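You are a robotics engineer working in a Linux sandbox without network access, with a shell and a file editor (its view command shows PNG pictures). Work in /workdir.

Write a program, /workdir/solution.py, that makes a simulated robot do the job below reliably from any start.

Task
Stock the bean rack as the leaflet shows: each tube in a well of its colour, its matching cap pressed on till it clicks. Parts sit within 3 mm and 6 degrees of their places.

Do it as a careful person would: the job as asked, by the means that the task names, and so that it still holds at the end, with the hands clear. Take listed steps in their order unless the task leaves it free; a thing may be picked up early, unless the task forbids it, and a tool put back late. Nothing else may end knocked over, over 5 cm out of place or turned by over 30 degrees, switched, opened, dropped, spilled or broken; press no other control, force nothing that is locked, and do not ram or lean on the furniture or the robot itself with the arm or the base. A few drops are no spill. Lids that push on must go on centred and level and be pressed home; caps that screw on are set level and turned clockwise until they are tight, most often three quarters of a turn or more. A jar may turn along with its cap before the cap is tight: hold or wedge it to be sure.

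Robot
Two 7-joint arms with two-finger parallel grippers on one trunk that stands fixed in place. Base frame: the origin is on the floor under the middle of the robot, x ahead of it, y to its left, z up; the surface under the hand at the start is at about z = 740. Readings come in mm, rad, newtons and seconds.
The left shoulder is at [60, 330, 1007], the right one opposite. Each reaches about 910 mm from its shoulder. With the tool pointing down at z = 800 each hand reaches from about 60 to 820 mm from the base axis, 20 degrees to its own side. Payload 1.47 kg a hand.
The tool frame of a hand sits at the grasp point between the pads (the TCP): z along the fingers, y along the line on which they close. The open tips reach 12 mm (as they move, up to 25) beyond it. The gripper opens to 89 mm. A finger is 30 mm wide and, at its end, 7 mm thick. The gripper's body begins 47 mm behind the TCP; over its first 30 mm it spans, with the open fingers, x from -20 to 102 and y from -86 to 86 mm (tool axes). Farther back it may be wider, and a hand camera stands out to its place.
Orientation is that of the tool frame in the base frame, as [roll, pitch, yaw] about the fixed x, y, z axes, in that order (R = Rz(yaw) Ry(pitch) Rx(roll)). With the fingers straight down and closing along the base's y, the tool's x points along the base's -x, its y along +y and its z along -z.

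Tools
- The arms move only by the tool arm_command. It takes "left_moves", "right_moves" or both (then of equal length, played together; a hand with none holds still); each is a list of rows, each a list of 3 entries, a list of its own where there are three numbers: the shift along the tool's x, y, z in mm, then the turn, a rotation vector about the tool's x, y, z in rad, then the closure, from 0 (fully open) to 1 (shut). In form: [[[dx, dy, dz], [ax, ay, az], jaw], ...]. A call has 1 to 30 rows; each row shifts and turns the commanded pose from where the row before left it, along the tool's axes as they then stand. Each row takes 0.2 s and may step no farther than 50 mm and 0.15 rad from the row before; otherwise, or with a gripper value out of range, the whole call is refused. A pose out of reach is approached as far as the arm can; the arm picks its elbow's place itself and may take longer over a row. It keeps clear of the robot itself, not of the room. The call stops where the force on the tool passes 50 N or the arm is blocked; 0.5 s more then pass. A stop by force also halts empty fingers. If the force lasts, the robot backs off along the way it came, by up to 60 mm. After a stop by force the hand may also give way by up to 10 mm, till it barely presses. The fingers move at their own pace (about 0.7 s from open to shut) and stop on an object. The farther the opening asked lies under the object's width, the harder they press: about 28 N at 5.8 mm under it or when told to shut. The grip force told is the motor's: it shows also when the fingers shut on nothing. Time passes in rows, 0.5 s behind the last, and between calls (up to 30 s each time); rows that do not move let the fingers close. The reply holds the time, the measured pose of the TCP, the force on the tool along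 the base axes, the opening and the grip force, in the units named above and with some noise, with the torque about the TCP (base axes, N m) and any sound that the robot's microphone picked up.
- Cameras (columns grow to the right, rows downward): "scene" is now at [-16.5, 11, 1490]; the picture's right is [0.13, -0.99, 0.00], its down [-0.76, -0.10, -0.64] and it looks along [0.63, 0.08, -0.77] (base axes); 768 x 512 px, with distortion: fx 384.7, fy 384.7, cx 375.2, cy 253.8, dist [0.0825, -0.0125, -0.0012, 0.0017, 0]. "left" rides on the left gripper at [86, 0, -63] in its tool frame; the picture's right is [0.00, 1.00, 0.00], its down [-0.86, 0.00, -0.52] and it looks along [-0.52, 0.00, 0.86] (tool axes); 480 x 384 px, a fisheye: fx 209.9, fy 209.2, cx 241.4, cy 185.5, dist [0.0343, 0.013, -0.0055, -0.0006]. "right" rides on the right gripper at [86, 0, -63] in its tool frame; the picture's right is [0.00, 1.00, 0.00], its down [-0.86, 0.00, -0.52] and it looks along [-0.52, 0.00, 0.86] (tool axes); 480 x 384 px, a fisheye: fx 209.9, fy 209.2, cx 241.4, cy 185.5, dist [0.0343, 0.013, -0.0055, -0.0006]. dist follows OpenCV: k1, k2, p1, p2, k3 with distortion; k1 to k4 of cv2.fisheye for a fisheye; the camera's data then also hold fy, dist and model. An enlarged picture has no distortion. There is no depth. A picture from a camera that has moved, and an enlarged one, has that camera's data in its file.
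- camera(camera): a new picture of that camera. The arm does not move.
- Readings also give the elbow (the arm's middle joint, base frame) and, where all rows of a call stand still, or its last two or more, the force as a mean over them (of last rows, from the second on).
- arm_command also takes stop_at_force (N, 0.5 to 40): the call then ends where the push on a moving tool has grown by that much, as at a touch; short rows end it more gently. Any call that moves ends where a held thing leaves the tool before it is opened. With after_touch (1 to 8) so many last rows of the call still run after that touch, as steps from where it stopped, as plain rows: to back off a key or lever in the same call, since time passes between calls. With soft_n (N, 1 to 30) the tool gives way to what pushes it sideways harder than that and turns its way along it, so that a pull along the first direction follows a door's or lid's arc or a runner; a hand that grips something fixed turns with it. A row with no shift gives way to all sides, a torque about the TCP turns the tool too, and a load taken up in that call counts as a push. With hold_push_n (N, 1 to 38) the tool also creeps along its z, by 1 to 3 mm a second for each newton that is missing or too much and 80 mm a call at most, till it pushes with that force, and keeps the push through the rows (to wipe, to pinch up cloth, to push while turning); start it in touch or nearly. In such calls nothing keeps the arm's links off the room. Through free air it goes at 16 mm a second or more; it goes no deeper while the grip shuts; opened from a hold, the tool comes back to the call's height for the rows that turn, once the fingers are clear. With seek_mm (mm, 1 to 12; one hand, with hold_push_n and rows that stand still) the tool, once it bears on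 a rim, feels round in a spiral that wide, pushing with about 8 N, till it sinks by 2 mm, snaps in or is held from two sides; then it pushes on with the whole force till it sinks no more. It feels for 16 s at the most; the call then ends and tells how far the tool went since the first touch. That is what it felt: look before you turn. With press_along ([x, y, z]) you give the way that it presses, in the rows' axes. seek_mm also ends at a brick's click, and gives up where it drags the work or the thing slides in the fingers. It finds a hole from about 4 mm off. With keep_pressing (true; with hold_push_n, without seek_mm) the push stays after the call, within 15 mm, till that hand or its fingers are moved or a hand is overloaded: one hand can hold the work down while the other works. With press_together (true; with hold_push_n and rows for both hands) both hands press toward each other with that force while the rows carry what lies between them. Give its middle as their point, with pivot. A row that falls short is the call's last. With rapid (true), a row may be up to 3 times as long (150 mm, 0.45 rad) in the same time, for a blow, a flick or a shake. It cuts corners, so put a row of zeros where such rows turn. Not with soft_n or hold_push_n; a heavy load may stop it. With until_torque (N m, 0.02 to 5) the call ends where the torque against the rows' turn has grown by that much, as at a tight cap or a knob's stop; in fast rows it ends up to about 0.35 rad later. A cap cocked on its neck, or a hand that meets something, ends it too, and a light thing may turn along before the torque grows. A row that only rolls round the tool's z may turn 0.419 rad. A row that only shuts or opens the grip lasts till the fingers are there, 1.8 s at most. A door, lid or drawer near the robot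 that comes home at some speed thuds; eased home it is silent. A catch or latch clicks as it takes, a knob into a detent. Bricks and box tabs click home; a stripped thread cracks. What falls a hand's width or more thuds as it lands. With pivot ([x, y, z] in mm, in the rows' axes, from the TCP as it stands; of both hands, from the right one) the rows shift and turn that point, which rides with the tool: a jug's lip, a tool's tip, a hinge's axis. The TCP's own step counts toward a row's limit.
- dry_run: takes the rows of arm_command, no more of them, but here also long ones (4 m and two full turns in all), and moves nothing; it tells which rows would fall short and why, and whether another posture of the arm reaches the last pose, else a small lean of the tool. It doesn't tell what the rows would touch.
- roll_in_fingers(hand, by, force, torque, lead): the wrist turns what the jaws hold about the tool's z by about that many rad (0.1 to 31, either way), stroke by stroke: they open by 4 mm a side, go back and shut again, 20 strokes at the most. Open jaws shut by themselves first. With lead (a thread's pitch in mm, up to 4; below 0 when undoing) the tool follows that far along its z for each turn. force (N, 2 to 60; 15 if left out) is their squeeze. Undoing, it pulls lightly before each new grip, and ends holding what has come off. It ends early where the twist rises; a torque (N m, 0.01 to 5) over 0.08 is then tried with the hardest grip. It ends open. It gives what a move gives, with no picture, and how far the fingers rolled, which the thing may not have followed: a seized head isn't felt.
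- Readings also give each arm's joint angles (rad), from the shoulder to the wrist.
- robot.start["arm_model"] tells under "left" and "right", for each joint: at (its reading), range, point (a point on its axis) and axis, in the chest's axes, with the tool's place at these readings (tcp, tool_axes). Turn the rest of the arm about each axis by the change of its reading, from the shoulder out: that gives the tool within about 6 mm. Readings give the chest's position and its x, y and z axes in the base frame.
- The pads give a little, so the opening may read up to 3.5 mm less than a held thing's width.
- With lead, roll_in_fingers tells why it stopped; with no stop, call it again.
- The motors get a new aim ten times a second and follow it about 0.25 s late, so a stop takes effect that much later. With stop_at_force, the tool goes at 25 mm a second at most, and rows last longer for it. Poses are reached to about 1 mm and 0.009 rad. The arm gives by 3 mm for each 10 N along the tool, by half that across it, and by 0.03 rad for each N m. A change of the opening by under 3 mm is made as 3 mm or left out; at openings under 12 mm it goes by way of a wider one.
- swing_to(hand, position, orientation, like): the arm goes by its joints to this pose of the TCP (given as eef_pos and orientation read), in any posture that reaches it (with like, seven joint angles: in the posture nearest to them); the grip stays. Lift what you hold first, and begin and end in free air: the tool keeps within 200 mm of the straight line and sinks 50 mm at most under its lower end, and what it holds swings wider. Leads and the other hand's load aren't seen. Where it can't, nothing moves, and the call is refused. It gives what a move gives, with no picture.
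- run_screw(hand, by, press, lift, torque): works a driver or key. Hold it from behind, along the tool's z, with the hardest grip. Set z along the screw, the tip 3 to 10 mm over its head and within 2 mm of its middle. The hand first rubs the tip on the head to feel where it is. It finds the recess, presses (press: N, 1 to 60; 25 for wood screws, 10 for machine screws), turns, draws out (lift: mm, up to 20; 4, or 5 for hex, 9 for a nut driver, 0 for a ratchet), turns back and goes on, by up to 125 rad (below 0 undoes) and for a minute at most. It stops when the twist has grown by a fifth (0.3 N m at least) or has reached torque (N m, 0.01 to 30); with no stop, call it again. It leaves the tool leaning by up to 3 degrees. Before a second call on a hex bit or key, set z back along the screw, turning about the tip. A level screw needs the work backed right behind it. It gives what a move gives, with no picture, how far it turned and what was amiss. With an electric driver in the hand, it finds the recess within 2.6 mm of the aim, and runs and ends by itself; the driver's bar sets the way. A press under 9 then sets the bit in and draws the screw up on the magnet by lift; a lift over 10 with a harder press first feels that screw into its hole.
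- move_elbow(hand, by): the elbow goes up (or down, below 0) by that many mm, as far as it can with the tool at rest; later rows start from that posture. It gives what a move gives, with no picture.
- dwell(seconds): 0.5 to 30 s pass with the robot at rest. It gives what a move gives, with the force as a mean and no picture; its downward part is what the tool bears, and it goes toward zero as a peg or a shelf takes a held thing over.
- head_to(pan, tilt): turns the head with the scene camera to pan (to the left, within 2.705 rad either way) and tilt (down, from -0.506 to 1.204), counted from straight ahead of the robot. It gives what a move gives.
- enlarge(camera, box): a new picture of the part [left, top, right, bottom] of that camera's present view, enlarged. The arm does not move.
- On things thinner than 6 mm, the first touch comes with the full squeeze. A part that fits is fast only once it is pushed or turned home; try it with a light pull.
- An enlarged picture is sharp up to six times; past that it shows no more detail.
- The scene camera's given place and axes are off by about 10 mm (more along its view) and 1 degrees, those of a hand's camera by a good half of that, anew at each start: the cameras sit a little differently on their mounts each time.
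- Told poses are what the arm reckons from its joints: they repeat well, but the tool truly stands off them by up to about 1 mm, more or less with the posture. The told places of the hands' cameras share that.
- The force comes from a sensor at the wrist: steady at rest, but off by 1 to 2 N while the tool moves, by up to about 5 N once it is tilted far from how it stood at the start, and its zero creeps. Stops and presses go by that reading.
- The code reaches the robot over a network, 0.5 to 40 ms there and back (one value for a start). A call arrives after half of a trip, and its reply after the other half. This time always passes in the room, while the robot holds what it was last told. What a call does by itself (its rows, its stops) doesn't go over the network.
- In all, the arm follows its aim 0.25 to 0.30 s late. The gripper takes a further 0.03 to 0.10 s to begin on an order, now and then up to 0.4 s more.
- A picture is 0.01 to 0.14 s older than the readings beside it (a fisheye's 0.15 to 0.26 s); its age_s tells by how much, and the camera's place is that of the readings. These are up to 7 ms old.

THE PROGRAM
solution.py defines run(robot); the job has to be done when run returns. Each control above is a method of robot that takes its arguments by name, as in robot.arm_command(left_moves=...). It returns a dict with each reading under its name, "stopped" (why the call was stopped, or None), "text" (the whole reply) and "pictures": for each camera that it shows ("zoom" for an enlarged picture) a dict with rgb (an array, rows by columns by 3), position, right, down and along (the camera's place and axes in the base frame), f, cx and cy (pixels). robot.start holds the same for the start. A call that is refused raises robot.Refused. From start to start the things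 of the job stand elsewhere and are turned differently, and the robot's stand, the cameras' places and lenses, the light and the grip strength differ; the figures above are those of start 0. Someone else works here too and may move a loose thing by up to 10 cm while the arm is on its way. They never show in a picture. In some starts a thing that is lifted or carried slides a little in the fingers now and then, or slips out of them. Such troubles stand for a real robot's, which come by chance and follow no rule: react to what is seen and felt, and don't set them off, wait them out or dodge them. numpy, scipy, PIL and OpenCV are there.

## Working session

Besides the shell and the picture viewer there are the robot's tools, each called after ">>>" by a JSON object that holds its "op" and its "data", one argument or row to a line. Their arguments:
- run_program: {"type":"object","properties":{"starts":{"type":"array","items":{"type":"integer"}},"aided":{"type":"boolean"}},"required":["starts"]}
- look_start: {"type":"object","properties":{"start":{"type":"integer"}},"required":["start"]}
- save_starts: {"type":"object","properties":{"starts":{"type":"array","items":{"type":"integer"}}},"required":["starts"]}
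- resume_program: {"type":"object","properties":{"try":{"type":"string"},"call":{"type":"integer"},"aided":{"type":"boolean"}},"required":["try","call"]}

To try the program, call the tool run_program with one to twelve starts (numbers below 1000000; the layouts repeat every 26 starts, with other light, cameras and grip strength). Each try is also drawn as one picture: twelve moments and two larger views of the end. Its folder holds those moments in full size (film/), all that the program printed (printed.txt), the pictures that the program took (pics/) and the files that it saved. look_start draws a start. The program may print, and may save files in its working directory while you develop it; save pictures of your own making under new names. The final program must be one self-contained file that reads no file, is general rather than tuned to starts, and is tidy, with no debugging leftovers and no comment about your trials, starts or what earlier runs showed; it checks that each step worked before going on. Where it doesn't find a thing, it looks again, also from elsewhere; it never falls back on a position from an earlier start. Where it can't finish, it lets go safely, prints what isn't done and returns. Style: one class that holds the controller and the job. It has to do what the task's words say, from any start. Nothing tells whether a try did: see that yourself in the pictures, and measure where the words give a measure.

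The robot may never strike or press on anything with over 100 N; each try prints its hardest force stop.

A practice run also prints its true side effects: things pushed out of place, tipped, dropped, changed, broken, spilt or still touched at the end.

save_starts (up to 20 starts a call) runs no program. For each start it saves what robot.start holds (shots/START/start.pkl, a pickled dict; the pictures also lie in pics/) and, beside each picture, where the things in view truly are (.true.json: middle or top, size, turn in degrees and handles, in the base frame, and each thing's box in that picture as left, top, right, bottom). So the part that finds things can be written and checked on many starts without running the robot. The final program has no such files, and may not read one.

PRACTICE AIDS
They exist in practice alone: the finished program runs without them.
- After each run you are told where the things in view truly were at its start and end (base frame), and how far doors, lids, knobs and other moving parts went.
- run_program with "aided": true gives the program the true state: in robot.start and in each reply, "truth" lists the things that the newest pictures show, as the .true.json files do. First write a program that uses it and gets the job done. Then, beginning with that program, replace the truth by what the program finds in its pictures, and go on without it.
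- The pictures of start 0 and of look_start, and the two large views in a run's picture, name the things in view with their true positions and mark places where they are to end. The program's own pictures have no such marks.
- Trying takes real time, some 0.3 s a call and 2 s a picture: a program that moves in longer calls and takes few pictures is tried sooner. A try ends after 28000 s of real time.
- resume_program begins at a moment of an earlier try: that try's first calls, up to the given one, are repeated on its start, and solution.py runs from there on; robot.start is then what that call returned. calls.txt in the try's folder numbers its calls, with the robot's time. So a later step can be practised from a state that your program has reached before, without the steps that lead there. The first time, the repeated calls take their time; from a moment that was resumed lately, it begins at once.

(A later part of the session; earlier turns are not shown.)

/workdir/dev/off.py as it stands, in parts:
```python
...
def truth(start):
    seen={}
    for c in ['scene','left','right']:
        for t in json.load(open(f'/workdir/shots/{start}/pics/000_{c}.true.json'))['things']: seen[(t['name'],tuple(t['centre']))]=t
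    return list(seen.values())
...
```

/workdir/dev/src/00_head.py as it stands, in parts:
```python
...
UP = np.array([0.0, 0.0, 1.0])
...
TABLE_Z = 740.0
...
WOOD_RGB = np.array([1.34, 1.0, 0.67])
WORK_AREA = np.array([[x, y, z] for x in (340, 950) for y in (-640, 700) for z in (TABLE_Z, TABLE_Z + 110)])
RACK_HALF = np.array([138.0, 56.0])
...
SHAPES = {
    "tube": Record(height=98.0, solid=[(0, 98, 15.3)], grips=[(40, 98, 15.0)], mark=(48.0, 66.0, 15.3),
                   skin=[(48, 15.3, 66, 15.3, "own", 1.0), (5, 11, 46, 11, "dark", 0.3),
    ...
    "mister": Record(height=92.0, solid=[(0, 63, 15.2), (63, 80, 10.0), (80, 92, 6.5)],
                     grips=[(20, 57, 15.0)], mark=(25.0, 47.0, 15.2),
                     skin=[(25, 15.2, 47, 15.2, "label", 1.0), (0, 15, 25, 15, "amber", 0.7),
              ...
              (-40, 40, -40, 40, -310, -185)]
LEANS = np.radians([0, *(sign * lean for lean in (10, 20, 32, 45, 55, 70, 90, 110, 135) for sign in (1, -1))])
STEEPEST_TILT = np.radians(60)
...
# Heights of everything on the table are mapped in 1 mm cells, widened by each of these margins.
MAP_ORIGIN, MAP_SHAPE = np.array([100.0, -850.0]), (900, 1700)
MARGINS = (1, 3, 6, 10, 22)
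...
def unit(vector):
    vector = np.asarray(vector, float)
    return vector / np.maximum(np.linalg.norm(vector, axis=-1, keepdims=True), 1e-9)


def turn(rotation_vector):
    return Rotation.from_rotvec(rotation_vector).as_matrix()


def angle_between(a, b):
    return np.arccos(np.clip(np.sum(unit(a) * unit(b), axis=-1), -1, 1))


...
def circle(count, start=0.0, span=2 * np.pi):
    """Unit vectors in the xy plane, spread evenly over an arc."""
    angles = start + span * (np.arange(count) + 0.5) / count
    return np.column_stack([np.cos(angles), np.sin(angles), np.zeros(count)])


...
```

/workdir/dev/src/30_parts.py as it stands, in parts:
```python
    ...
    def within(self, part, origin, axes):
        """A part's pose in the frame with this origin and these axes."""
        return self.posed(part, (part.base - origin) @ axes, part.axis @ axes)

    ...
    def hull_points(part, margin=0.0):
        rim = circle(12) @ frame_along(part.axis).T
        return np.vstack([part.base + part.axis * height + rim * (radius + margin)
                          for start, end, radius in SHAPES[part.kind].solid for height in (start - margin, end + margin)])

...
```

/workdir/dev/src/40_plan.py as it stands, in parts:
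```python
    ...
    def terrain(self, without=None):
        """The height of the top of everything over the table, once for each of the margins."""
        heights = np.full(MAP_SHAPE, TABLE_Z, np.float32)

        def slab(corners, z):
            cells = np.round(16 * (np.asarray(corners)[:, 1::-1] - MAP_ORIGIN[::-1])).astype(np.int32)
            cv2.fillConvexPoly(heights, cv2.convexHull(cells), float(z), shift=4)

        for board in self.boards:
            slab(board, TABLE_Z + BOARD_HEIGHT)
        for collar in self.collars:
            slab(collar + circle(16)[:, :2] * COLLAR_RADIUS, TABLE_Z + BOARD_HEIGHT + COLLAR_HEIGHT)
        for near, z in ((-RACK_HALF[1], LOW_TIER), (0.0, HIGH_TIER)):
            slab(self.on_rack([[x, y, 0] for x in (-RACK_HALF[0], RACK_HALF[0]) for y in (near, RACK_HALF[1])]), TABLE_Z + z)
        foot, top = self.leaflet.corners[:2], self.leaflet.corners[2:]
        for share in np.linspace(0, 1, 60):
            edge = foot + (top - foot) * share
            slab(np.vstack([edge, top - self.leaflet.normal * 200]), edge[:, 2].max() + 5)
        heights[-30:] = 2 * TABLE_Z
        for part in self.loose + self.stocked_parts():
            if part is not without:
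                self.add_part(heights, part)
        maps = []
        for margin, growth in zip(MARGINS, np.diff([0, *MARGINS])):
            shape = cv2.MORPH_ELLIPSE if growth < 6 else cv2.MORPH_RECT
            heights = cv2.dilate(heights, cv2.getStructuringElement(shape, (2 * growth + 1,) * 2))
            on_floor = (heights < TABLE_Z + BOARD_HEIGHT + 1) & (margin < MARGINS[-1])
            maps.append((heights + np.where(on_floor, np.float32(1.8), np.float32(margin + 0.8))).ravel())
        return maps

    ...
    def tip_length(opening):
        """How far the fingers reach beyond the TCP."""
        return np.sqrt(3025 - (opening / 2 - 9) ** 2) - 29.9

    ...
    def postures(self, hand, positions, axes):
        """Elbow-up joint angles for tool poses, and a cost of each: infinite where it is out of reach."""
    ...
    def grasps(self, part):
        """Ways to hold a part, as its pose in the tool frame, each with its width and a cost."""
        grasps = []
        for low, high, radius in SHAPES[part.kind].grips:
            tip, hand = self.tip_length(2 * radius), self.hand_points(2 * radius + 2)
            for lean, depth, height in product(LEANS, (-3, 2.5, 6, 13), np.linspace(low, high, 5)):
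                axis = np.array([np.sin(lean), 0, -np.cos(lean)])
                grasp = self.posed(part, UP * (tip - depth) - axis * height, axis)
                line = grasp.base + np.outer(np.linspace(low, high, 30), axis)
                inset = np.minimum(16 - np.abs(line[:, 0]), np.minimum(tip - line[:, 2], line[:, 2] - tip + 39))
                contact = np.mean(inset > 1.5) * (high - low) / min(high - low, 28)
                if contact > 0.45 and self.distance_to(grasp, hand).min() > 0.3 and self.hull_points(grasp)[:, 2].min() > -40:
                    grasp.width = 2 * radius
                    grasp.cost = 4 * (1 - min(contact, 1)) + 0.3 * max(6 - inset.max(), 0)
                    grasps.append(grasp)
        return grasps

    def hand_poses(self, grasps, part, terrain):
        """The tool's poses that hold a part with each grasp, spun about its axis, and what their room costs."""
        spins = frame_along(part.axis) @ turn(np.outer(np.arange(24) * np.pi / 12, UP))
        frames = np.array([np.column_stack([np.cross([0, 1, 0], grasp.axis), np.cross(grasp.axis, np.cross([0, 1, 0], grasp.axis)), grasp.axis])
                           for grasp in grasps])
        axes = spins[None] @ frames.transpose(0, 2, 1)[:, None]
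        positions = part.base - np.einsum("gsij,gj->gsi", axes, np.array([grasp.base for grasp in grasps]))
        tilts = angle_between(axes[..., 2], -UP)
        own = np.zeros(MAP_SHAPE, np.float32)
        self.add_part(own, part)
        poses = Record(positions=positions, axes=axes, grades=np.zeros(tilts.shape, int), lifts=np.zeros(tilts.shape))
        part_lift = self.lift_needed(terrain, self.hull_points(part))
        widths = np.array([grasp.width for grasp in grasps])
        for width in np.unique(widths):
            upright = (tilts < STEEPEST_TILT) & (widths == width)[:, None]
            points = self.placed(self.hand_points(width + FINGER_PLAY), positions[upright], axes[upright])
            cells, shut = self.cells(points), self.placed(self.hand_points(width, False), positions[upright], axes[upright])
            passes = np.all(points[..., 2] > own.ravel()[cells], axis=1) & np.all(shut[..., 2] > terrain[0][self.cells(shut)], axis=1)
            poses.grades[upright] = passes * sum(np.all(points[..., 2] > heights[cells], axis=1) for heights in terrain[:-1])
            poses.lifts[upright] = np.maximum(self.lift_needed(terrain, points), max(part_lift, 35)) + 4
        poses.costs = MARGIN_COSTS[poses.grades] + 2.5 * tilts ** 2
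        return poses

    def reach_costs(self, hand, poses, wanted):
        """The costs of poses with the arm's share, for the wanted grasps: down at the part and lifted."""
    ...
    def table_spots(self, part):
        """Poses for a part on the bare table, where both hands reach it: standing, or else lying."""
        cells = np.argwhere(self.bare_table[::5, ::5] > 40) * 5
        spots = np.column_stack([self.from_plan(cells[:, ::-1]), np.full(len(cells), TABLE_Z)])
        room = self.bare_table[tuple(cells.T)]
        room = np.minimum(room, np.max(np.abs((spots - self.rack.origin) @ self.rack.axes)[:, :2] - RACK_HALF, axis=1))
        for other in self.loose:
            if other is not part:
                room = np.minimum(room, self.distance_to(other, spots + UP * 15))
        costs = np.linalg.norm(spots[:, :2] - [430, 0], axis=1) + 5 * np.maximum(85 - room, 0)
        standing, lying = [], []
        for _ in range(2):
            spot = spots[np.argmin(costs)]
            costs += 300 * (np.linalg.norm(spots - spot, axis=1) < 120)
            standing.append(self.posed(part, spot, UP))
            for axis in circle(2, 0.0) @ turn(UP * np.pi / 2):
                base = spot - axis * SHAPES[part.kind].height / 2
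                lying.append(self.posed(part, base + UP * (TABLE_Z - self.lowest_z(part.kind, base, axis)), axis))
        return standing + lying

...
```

```bash
cd /workdir/dev; python3 - <<'EOF'
p='src/40_plan.py'; s=open(p).read()
s=s.replace('''            for axis in circle(2, 0.0) @ turn(UP * np.pi / 2):
''','''            for axis in np.array([[-1.0, 0, 0], [0, 1, 0], [0, -1, 0]]):
''')
s=s.replace('''        frames = np.array([np.column_stack([np.cross([0, 1, 0], grasp.axis), np.cross(grasp.axis, np.cross([0, 1, 0], grasp.axis)), grasp.axis])
                           for grasp in grasps])
''','''        held_axes = np.array([grasp.axis for grasp in grasps])
        across = unit(np.cross([0, 1, 0], held_axes))
        frames = np.stack([across, np.cross(held_axes, across), held_axes], axis=-1)
''')
open(p,'w').write(s)
p='src/00_head.py'; s=open(p).read()
s=s.replace("grips=[(20, 57, 15.0)]","grips=[(20, 57, 15.0), (66, 80, 9.5)]")
open(p,'w').write(s)
EOF
cat > t6.py <<'EOF'
from t5 import *
s=12;J=job(s); J.__dict__.update(pickle.load(open(f'/tmp/world{s}.pkl','rb')))
part=[p for p in J.loose if p.base[0]>830][0]; print(part, J.leaflet.corners, J.boards)
J.loose=[part]
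T=J.terrain(part); G=J.grasps(part); P=J.hand_poses(G,part,T)
ok=np.isfinite(P.costs)
for g,sp in np.argwhere(ok)[::3]:
    l=np.degrees(np.arctan2(G[g].axis[0],-G[g].axis[2]))
    if abs(l)>100: print(round(l),G[g].cost.round(1),P.positions[g,sp],P.axes[g,sp][:,2],P.axes[g,sp][:,0],P.grades[g,sp],P.lifts[g,sp].round(),J.postures('left',P.positions[g,sp][None],P.axes[g,sp][None]))
EOF
python3 t6.py | head -40
```

```text
namespace(kind='tube', colour='blue', base=array([834.56, 344.54, 755.3 ]), axis=array([1.  , 0.03, 0.  ]), shares=array([0.8 , 0.78, 0.84]), score=np.float64(1815.8353445621171), support=np.float64(0.8203125)) [[ 876.69  171.25  742.  ]
 [ 882.34 -254.66  742.  ]
 [1022.69  173.22 1010.92]
 [1025.87 -252.72 1006.37]] [array([[ 818., -368.],
       [ 602., -368.],
       [ 602., -152.],
       [ 818., -152.]]), array([[818., 202.],
       [602., 202.],
       [602., 418.],
       [818., 418.]])]
110 1.5 [881.42 346.1  776.23] [ 0.34  0.01 -0.94] [0.94 0.03 0.34] 3 646.0 (array([[-0.02,  1.45,  0.  ,  0.36, -0.01,  0.98,  0.02]]), array([inf]))
-110 1.5 [881.42 346.1  776.23] [ 0.34  0.01 -0.94] [-0.94 -0.03 -0.34] 4 39.0 (array([[-0.02,  1.61,  0.  ,  0.08, -0.01,  1.08, -3.13]]), array([inf]))
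-110 1.8 [924.9  347.55 776.23] [ 0.34  0.01 -0.94] [-0.94 -0.03 -0.34] 4 748.0 (array([[-0.02,  1.68,  0.  , -0.07, -0.  ,  1.17, -3.13]]), array([inf]))Traceback (most recent call last):
  File "/workdir/dev/t6.py", line 9, in <module>
    if abs(l)>100: print(round(l),G[g].cost.round(1),P.positions[g,sp],P.axes[g,sp][:,2],P.axes[g,sp][:,0],P.grades[g,sp],P.lifts[g,sp].round(),J.postures('left',P.positions[g,sp][None],P.axes[g,sp][None]))
                                  ^^^^^^^^^^^^^^^
AttributeError: 'float' object has no attribute 'round'
```

```bash
cd /workdir/dev; python3 - <<'EOF'
p='src/40_plan.py'; s=open(p).read()
s=s.replace("        heights[-30:] = 2 * TABLE_Z\n","        wall = max(top[:, 0].max() + 45, WORK_AREA[-1, 0])\n        heights[int(wall - MAP_ORIGIN[0]):] = 2 * TABLE_Z\n")
s=s.replace("np.linspace(low, high, 5)):","np.linspace(low, high, 5 + (high - low > 50) * 2)):")
open(p,'w').write(s)
p='src/00_head.py'; s=open(p).read()
s=s.replace("grips=[(40, 98, 15.0)]","grips=[(14, 98, 15.0)]").replace("(900, 1700)","(1020, 1700)").replace("for x in (340, 950)","for x in (330, 970)").replace("90, 110, 135)","90, 110, 124, 135)")
open(p,'w').write(s)
EOF
export OMP_NUM_THREADS=1 OPENBLAS_NUM_THREADS=1; python3 t5.py 3 4 6 7 > /tmp/a.txt 2>&1 & python3 t5.py 12 8 10 > /tmp/b.txt 2>&1; wait; cat /tmp/a.txt /tmp/b.txt | grep -E 'start|NONE|mister|funnel|grade 1|cost ([6-9]|1[0-9])\.' | sed 's/ gcost [0-9.]*//g; s/ lift [0-9]*//g'
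```

```text
start 3 [687.47  11.35 740.  ] 2 9
  red cap    3 [ 809. -171.  750.] t 0 | NONE 3.5s
  red cap    6 [ 809. -171.  750.] t 0 | NONE 3.3s
  mister     4 [628. 300. 750.] t 0 | left cost 0.0 lean 0 tilt 0 grade 4 0.7s
  funnel     8 [ 559. -248.  740.] t 0 | right cost 0.1 lean 0 tilt 0 grade 4 -> [380. -90.] | right cost 0.1 lean 0 tilt 0 grade 4 -> [380. -90.] | right cost 0.1 lean 0 tilt 0 grade 4 -> [380. -90.] 5.7s
start 4 [573.31   0.11 740.  ] 2 9
  mister     4 [495. 218. 755.] t90 | right cost 7.4 lean -45 tilt 45 grade 4 -> [350.   0.] | left cost 1.8 lean 10 tilt 10 grade 4 1.2s
  funnel     8 [ 452. -344.  740.] t 0 | right cost 3.0 lean -20 tilt 20 grade 4 0.7s
start 6 [551.45  62.36 740.  ] 2 7
  mister     4 [502. 329. 750.] t 0 | left cost 0.1 lean 0 tilt 0 grade 4 0.7s
  funnel     8 [ 488. -201.  753.] t75 | right cost 3.3 lean -45 tilt 32 grade 4 -> [430. -80.] | left cost 2.5 lean 10 tilt 10 grade 4 1.1s
start 7 [593.65 149.2  740.  ] 2 9
  mister     4 [535. 411. 750.] t 0 | left cost 0.6 lean 0 tilt 0 grade 4 0.7s
  funnel     8 [ 524. -155.  750.] t 0 | left cost 3.8 lean -32 tilt 32 grade 4 0.7s
start 12 [684.36 -11.76 740.  ] 2 9
  green cap  5 [ 826. -348.  747.] t22 | right cost 6.8 lean 55 tilt 33 grade 2 1.7s
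  mister     4 [607. 235. 750.] t 0 | left cost 0.0 lean 0 tilt 0 grade 4 -> [430.   0.] | left cost 7.6 lean -32 tilt 32 grade 4 2.2s
  funnel     8 [ 632. -270.  750.] t 0 | right cost 2.5 lean 10 tilt 10 grade 4 0.8s
start 8 [600.12 -16.81 740.  ] 2 9
  mister     4 [560. 233. 750.] t 0 | right cost 2.9 lean -20 tilt 20 grade 4 0.7s
  funnel     8 [ 492. -306.  740.] t 0 | right cost 0.0 lean 0 tilt 0 grade 4 -> [430.   0.] | left cost 2.8 lean -20 tilt 20 grade 4 2.4s
start 10 [609.68  25.29 740.  ] 2 9
  mister     4 [538. 261. 750.] t 0 | left cost 0.0 lean 0 tilt 0 grade 4 0.8s
  funnel     8 [ 522. -261.  750.] t 0 | right cost 2.9 lean 20 tilt 20 grade 4 0.7s
```

```bash
cd /workdir/dev; cat > t7.py <<'EOF'
from t5 import *
def seats(J,label):
    J.loose=[]; J.stocked={}; out=[]
    for kind,wells in STEPS:
        for well in wells:
            seat=J.seat(kind,well); T=J.terrain(); G=[g for g in J.grasps(seat) if g.axis[2]<-0.6]
            P=J.hand_poses(G,seat,T); own=np.array([g.cost for g in G])
            if kind=='cap': own=own+np.where([J.hull_points(g)[:,2].max()>J.tip_length(36)+1+16*abs(g.axis[0]) for g in G],0,np.inf)
            c={h:J.reach_costs(h,P,np.isfinite(own))+own[:,None] for h in SIDE}
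            h=min(c,key=lambda h:c[h].min()); b=np.unravel_index(np.argmin(c[h]),c[h].shape)
            out.append('%s%d:%s%.1f/%.0f/%d'%(kind[0],well,h[0],c[h].min(),np.degrees(angle_between(P.axes[b][:,2],-UP)),P.grades[b]) if c[h].min()>3 else '')
            J.stocked[kind,well]=J.within(seat,J.rack.origin,J.rack.axes)
    print(label,' '.join(o for o in out if o))
if __name__=='__main__':
  for s in map(int,sys.argv[1:]):
    J=job(s); J.__dict__.update(pickle.load(open(f'/tmp/world12.pkl','rb'))); J.boards=[];J.collars=[]
    t=[t for t in truth(s) if 'rack' in t['name']][0]
    J.rack.origin=np.array([*t['centre'][:2],740.]); J.rack.axes=turn(UP*np.radians(t['yaw']))
    J.leaflet.corners[:,:2]+=J.rack.origin[:2]-[684,-12]+[10,0]
    seats(J,f"{s} {t['centre'][:2]} {t['yaw']}")
EOF
export OMP_NUM_THREADS=1 OPENBLAS_NUM_THREADS=1; python3 t7.py 0 1 2 3 4 5 6 > /tmp/a.txt 2>&1 & python3 t7.py 7 8 9 10 11 12 > /tmp/b.txt 2>&1; wait; cat /tmp/a.txt /tmp/b.txt; ls /workdir/start0/pics /workdir/pics
```

```text
0 [549.0, 35.0] 172.0 f8:l3.0/10/2
1 [599.0, 146.0] 3.0 f8:l3.6/0/2
2 [544.0, 14.0] 161.0 f8:l3.1/10/2
3 [688.0, 11.0] -3.0 f8:linf/0/0
4 [573.0, 0.0] -179.0 
5 [656.0, -51.0] -167.0 m4:l3.6/32/3 f8:l3.0/10/2
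6 [551.0, 62.0] 179.0 
7 [594.0, 150.0] 138.0 
8 [600.0, -17.0] 92.0 f8:l3.1/0/2
9 [608.0, -34.0] -9.0 f8:linf/0/0
10 [610.0, 25.0] -90.0 
11 [706.0, 34.0] -92.0 f8:r3.1/10/2
12 [684.0, -12.0] -166.0 m4:l5.0/45/3
/workdir/pics:

/workdir/start0/pics:
000_left.json
000_left.png
000_right.json
000_right.png
000_scene.json
000_scene.png
```

```bash
cd /workdir/dev; ls -la . src; wc -l src/*; cat src/00_head.py
```

```text
.:
total 108
drwxr-xr-x 3 agent agent 4096 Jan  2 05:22 .
drwxr-xr-x 7 agent agent 4096 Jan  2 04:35 ..
-rw-r--r-- 1 agent agent 2886 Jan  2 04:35 base.py
-rw-r--r-- 1 agent agent 2869 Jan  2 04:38 collect.py
-rw-r--r-- 1 agent agent 3508 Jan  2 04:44 collect2.py
-rw-r--r-- 1 agent agent 3460 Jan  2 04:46 collect3.py
-rw-r--r-- 1 agent agent 7411 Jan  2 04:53 collect4.py
-rw-r--r-- 1 agent agent 4702 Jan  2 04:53 exp_base.py
-rw-r--r-- 1 agent agent 3754 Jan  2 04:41 geo.py
-rw-r--r-- 1 agent agent 1268 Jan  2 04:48 gripview.py
-rw-r--r-- 1 agent agent 1065 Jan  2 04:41 help.py
-rw-r--r-- 1 agent agent  807 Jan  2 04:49 maps_test.py
-rw-r--r-- 1 agent agent  589 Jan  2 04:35 mont.py
-rw-r--r-- 1 agent agent 1314 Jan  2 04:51 o1.py
-rw-r--r-- 1 agent agent 1272 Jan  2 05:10 o2.py
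-rw-r--r-- 1 agent agent 1335 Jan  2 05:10 off.py
-rw-r--r-- 1 agent agent 1352 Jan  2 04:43 prof.py
drwxr-xr-x 2 agent agent 4096 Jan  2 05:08 src
-rw-r--r-- 1 agent agent  956 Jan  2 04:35 t1.py
-rw-r--r-- 1 agent agent 2363 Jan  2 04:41 t2.py
-rw-r--r-- 1 agent agent  827 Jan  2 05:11 t3.py
-rw-r--r-- 1 agent agent  918 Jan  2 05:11 t4.py
-rw-r--r-- 1 agent agent 1807 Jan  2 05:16 t5.py
-rw-r--r-- 1 agent agent  583 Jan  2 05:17 t6.py
-rw-r--r-- 1 agent agent 1311 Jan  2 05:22 t7.py

src:
total 72
drwxr-xr-x 2 agent agent  4096 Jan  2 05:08 .
drwxr-xr-x 3 agent agent  4096 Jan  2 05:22 ..
-rw-r--r-- 1 agent agent  7518 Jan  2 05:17 00_head.py
-rw-r--r-- 1 agent agent 11603 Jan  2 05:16 10_camera.py
-rw-r--r-- 1 agent agent 10292 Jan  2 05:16 20_scene.py
-rw-r--r-- 1 agent agent 15161 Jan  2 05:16 30_parts.py
-rw-r--r-- 1 agent agent 15182 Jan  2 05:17 40_plan.py
  162 src/00_head.py
  192 src/10_camera.py
  159 src/20_scene.py
  250 src/30_parts.py
  242 src/40_plan.py
 1005 total
"""Stock the bean rack as its leaflet shows.

The leaflet's order: the outer, then the inner tubes of the high row, their caps in the same order,
the tubes of the low row, their caps, the mister and last the funnel.

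Lengths are in mm and poses in the base frame. A part is a body of revolution, placed by the middle
of its underside (base) and the unit vector towards its top (axis).
"""
from itertools import combinations, product
from types import SimpleNamespace as Record

import cv2
import numpy as np
from scipy.optimize import least_squares
from scipy.spatial.transform import Rotation

UP = np.array([0.0, 0.0, 1.0])
SIDE = {"left": 1, "right": -1}
COLOURS = ("red", "green", "blue")

# The furniture and the rack. The rack's x runs along it, its y towards the high row.
TABLE_Z = 740.0
BOARD_SIZE, BOARD_HEIGHT = 216.0, 10.0
COLLAR_RADIUS, COLLAR_HEIGHT = 21.5, 10.0
WOOD_RGB = np.array([1.34, 1.0, 0.67])
WORK_AREA = np.array([[x, y, z] for x in (330, 970) for y in (-640, 700) for z in (TABLE_Z, TABLE_Z + 110)])
RACK_HALF = np.array([138.0, 56.0])
HIGH_TIER, LOW_TIER, WELL_DEPTH = 46.0, 28.0, 18.0
WELLS = np.array([[54.0 * (i - 1.5), 28.0, HIGH_TIER] for i in range(4)]
                 + [[54.0 * (i - 2), -28.0, LOW_TIER] for i in range(5)])
RINGED_WELLS = (0, 1, 2, 3, 5, 6, 7)
RING_RADII = (17.0, 21.9)
STEPS = (("tube", (0, 3)), ("tube", (1, 2)), ("cap", (0, 3)), ("cap", (1, 2)),
         ("tube", (5, 6, 7)), ("cap", (5, 6, 7)), ("mister", (4,)), ("funnel", (8,)))
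CAP_OVERLAP = 11.5

# The parts. solid: cylinders (from, to, radius) that enclose it; grips: those that it is taken by;
# mark: the one that it is measured by;
# skin: cones (from, radius, to, radius, look, weight) that it is recognised by.
SHAPES = {
    "tube": Record(height=98.0, solid=[(0, 98, 15.3)], grips=[(14, 98, 15.0)], mark=(48.0, 66.0, 15.3),
                   skin=[(48, 15.3, 66, 15.3, "own", 1.0), (5, 11, 46, 11, "dark", 0.3),
                         (68, 11, 80, 11, "dark", 0.3), (90, 9, 98, 9, "dark", -0.3)]),
    "cap": Record(height=17.0, solid=[(0, 17, 18.0)], grips=[(0, 17, 18.0)], mark=(0.0, 16.6, 17.6),
                  skin=[(0, 17.6, 17, 17.6, "own", 1.0), (17, 17.6, 17, 0, "own", 1.0), (0, 0, 0, 17.6, "own", 1.0)]),
    "mister": Record(height=92.0, solid=[(0, 63, 15.2), (63, 80, 10.0), (80, 92, 6.5)],
                     grips=[(20, 57, 15.0), (66, 80, 9.5)], mark=(25.0, 47.0, 15.2),
                     skin=[(25, 15.2, 47, 15.2, "label", 1.0), (0, 15, 25, 15, "amber", 0.7),
                           (47, 15, 57, 15, "amber", 0.7), (57, 15, 65, 9.5, "amber", 0.7), (0, 0, 0, 15, "amber", 0.7),
                           (66, 9.5, 80, 9.5, "black", 1.0), (81, 6.5, 92, 6.5, "black", 1.0),
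                           (80, 9.5, 92, 0, "black", 0.5)]),
    "funnel": Record(height=46.0, solid=[(0, 24, 15.0), (24, 31, 20.0), (31, 46, 25.0)],
                     grips=[(38, 46, 25.0)], mark=(46.0, 46.0, 22.5),
                     skin=[(46, 24, 46, 0, "grey", 1.0), (0, 15, 22, 15, "mirror", 0.8),
                           (22, 15, 38, 25, "mirror", 0.8), (38, 25, 46, 25, "mirror", 0.8)]),
}

# The hand, in its tool frame.
CAMERA_AT = np.array([86.0, 0.0, -63.0])
CAMERA_AXES = np.array([[0.0, -0.857, -0.515], [1.0, 0.0, 0.0], [0.0, -0.515, 0.857]])
CLEAR_SIGHT = np.array([-0.242, 0.0, 0.970])
FULL_OPENING = 88.8
FINGER_PLAY = 8.0
# Boxes (x, y and z from and to). A finger's are measured outward from its pad and from its tip.
FINGER_BOXES = [(-16, 16, 0, 7.3, -39.5, 0), (-8.5, 8.5, 7.3, 14.3, -46, -8.5), (-14.5, 14.5, 4, 17.5, -53, -39.5),
                (-10, 10, 17, 26, -60, -45), (-10, 10, 26, 35, -68, -53), (-7, 7, 35, 51, -80, -63)]
BODY_BOXES = [(-22, 30, -52, 52, -77, -47), (-37, 37, -52, 52, -150, -77), (-56, -33, -25, 25, -120, -83),
              (76, 107, -14, 14, -90, -57), (36, 80, -6, 6, -125, -80), (-50, 50, -50, 50, -185, -150),
              (-40, 40, -40, 40, -310, -185)]
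LEANS = np.radians([0, *(sign * lean for lean in (10, 20, 32, 45, 55, 70, 90, 110, 124, 135) for sign in (1, -1))])
STEEPEST_TILT = np.radians(60)
FULL_STRETCH = 636.0
PARKING = np.array([330.0, 520.0, 1030.0])

# Heights of everything on the table are mapped in 1 mm cells, widened by each of these margins.
MAP_ORIGIN, MAP_SHAPE = np.array([100.0, -850.0]), (1020, 1700)
MARGINS = (1, 3, 6, 10, 22)
MARGIN_COSTS = np.array([np.inf, 4.0, 1.5, 0.5, 0.0])


def unit(vector):
    vector = np.asarray(vector, float)
    return vector / np.maximum(np.linalg.norm(vector, axis=-1, keepdims=True), 1e-9)


def turn(rotation_vector):
    return Rotation.from_rotvec(rotation_vector).as_matrix()


def angle_between(a, b):
    return np.arccos(np.clip(np.sum(unit(a) * unit(b), axis=-1), -1, 1))


def shortest_turn(a, b):
    """The rotation that takes direction a to direction b."""
    return turn(unit(np.cross(a, b)) * angle_between(a, b))


def frame_along(axis):
    """Axes (columns) whose z is the given direction and whose y is level."""
    y = unit(np.cross(UP, axis) + [0.0, 1e-7, 0.0])
    return np.stack([np.cross(y, axis), y, axis], axis=-1)


def circle(count, start=0.0, span=2 * np.pi):
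    """Unit vectors in the xy plane, spread evenly over an arc."""
    angles = start + span * (np.arange(count) + 0.5) / count
    return np.column_stack([np.cos(angles), np.sin(angles), np.zeros(count)])


def box_points(boxes, spacing):
    """Points on the surfaces of boxes."""
    clouds = []
    for box in np.reshape(boxes, (-1, 3, 2)):
        ticks = [np.linspace(low, high, int(np.ceil((high - low) / spacing)) + 1) for low, high in box]
        grid = np.array(list(product(*ticks)))
        clouds.append(grid[np.any((grid == box[:, 0]) | (grid == box[:, 1]), axis=1)])
    return np.vstack(clouds)


def sample(image, pixels):
    """Bilinear values of an image at pixels of any shape (..., 2); NaN outside it."""
    flat = np.nan_to_num(pixels, nan=-9).reshape(-1, 2).clip(-9, 3e4).astype(np.float32)
    grid = np.pad(flat, ((0, -len(flat) % 1024), (0, 0))).reshape(-1, 1024, 2)
    values = cv2.remap(image, grid, None, cv2.INTER_LINEAR, borderValue=(np.nan,) * 4)
    return values.reshape(-1, *image.shape[2:])[:len(flat)].reshape(*pixels.shape[:-1], *image.shape[2:])


class BeanRackStocker:
    """Sees, plans and moves. A failed action raises RuntimeError, and its step is then tried afresh."""

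    def __init__(self, robot):
        self.robot = robot
        self.reading = dict(robot.start)
        self.random = np.random.default_rng(1)
        self.lenses = dict(robot.start["pictures"])
        self.mount = {camera: np.zeros(6) for camera in ("scene", *SIDE)}
        self.gains = {}
        self.jaw = {hand: 0.0 for hand in SIDE}
        self.clicks = 0
        self.held = {hand: None for hand in SIDE}
        self.parked = set()
        self.rack = None
        self.leaflet = None
        self.boards = []
        self.collars = []
        self.bare_table = None
        self.loose = []
        self.stocked = {}
        self.setbacks = 0

    def call(self, control, **arguments):
        reply = getattr(self.robot, control)(**arguments)
        self.reading.update(reply)
        self.clicks += any(line.startswith("heard") and ("snap" in line or "click" in line)
                           for line in reply["text"].splitlines())
        return reply

    def pose(self, hand):
        axes = Rotation.from_euler("xyz", self.reading[hand + "_orientation"]).as_matrix()
        return np.array(self.reading[hand + "_eef_pos"]), axes
```

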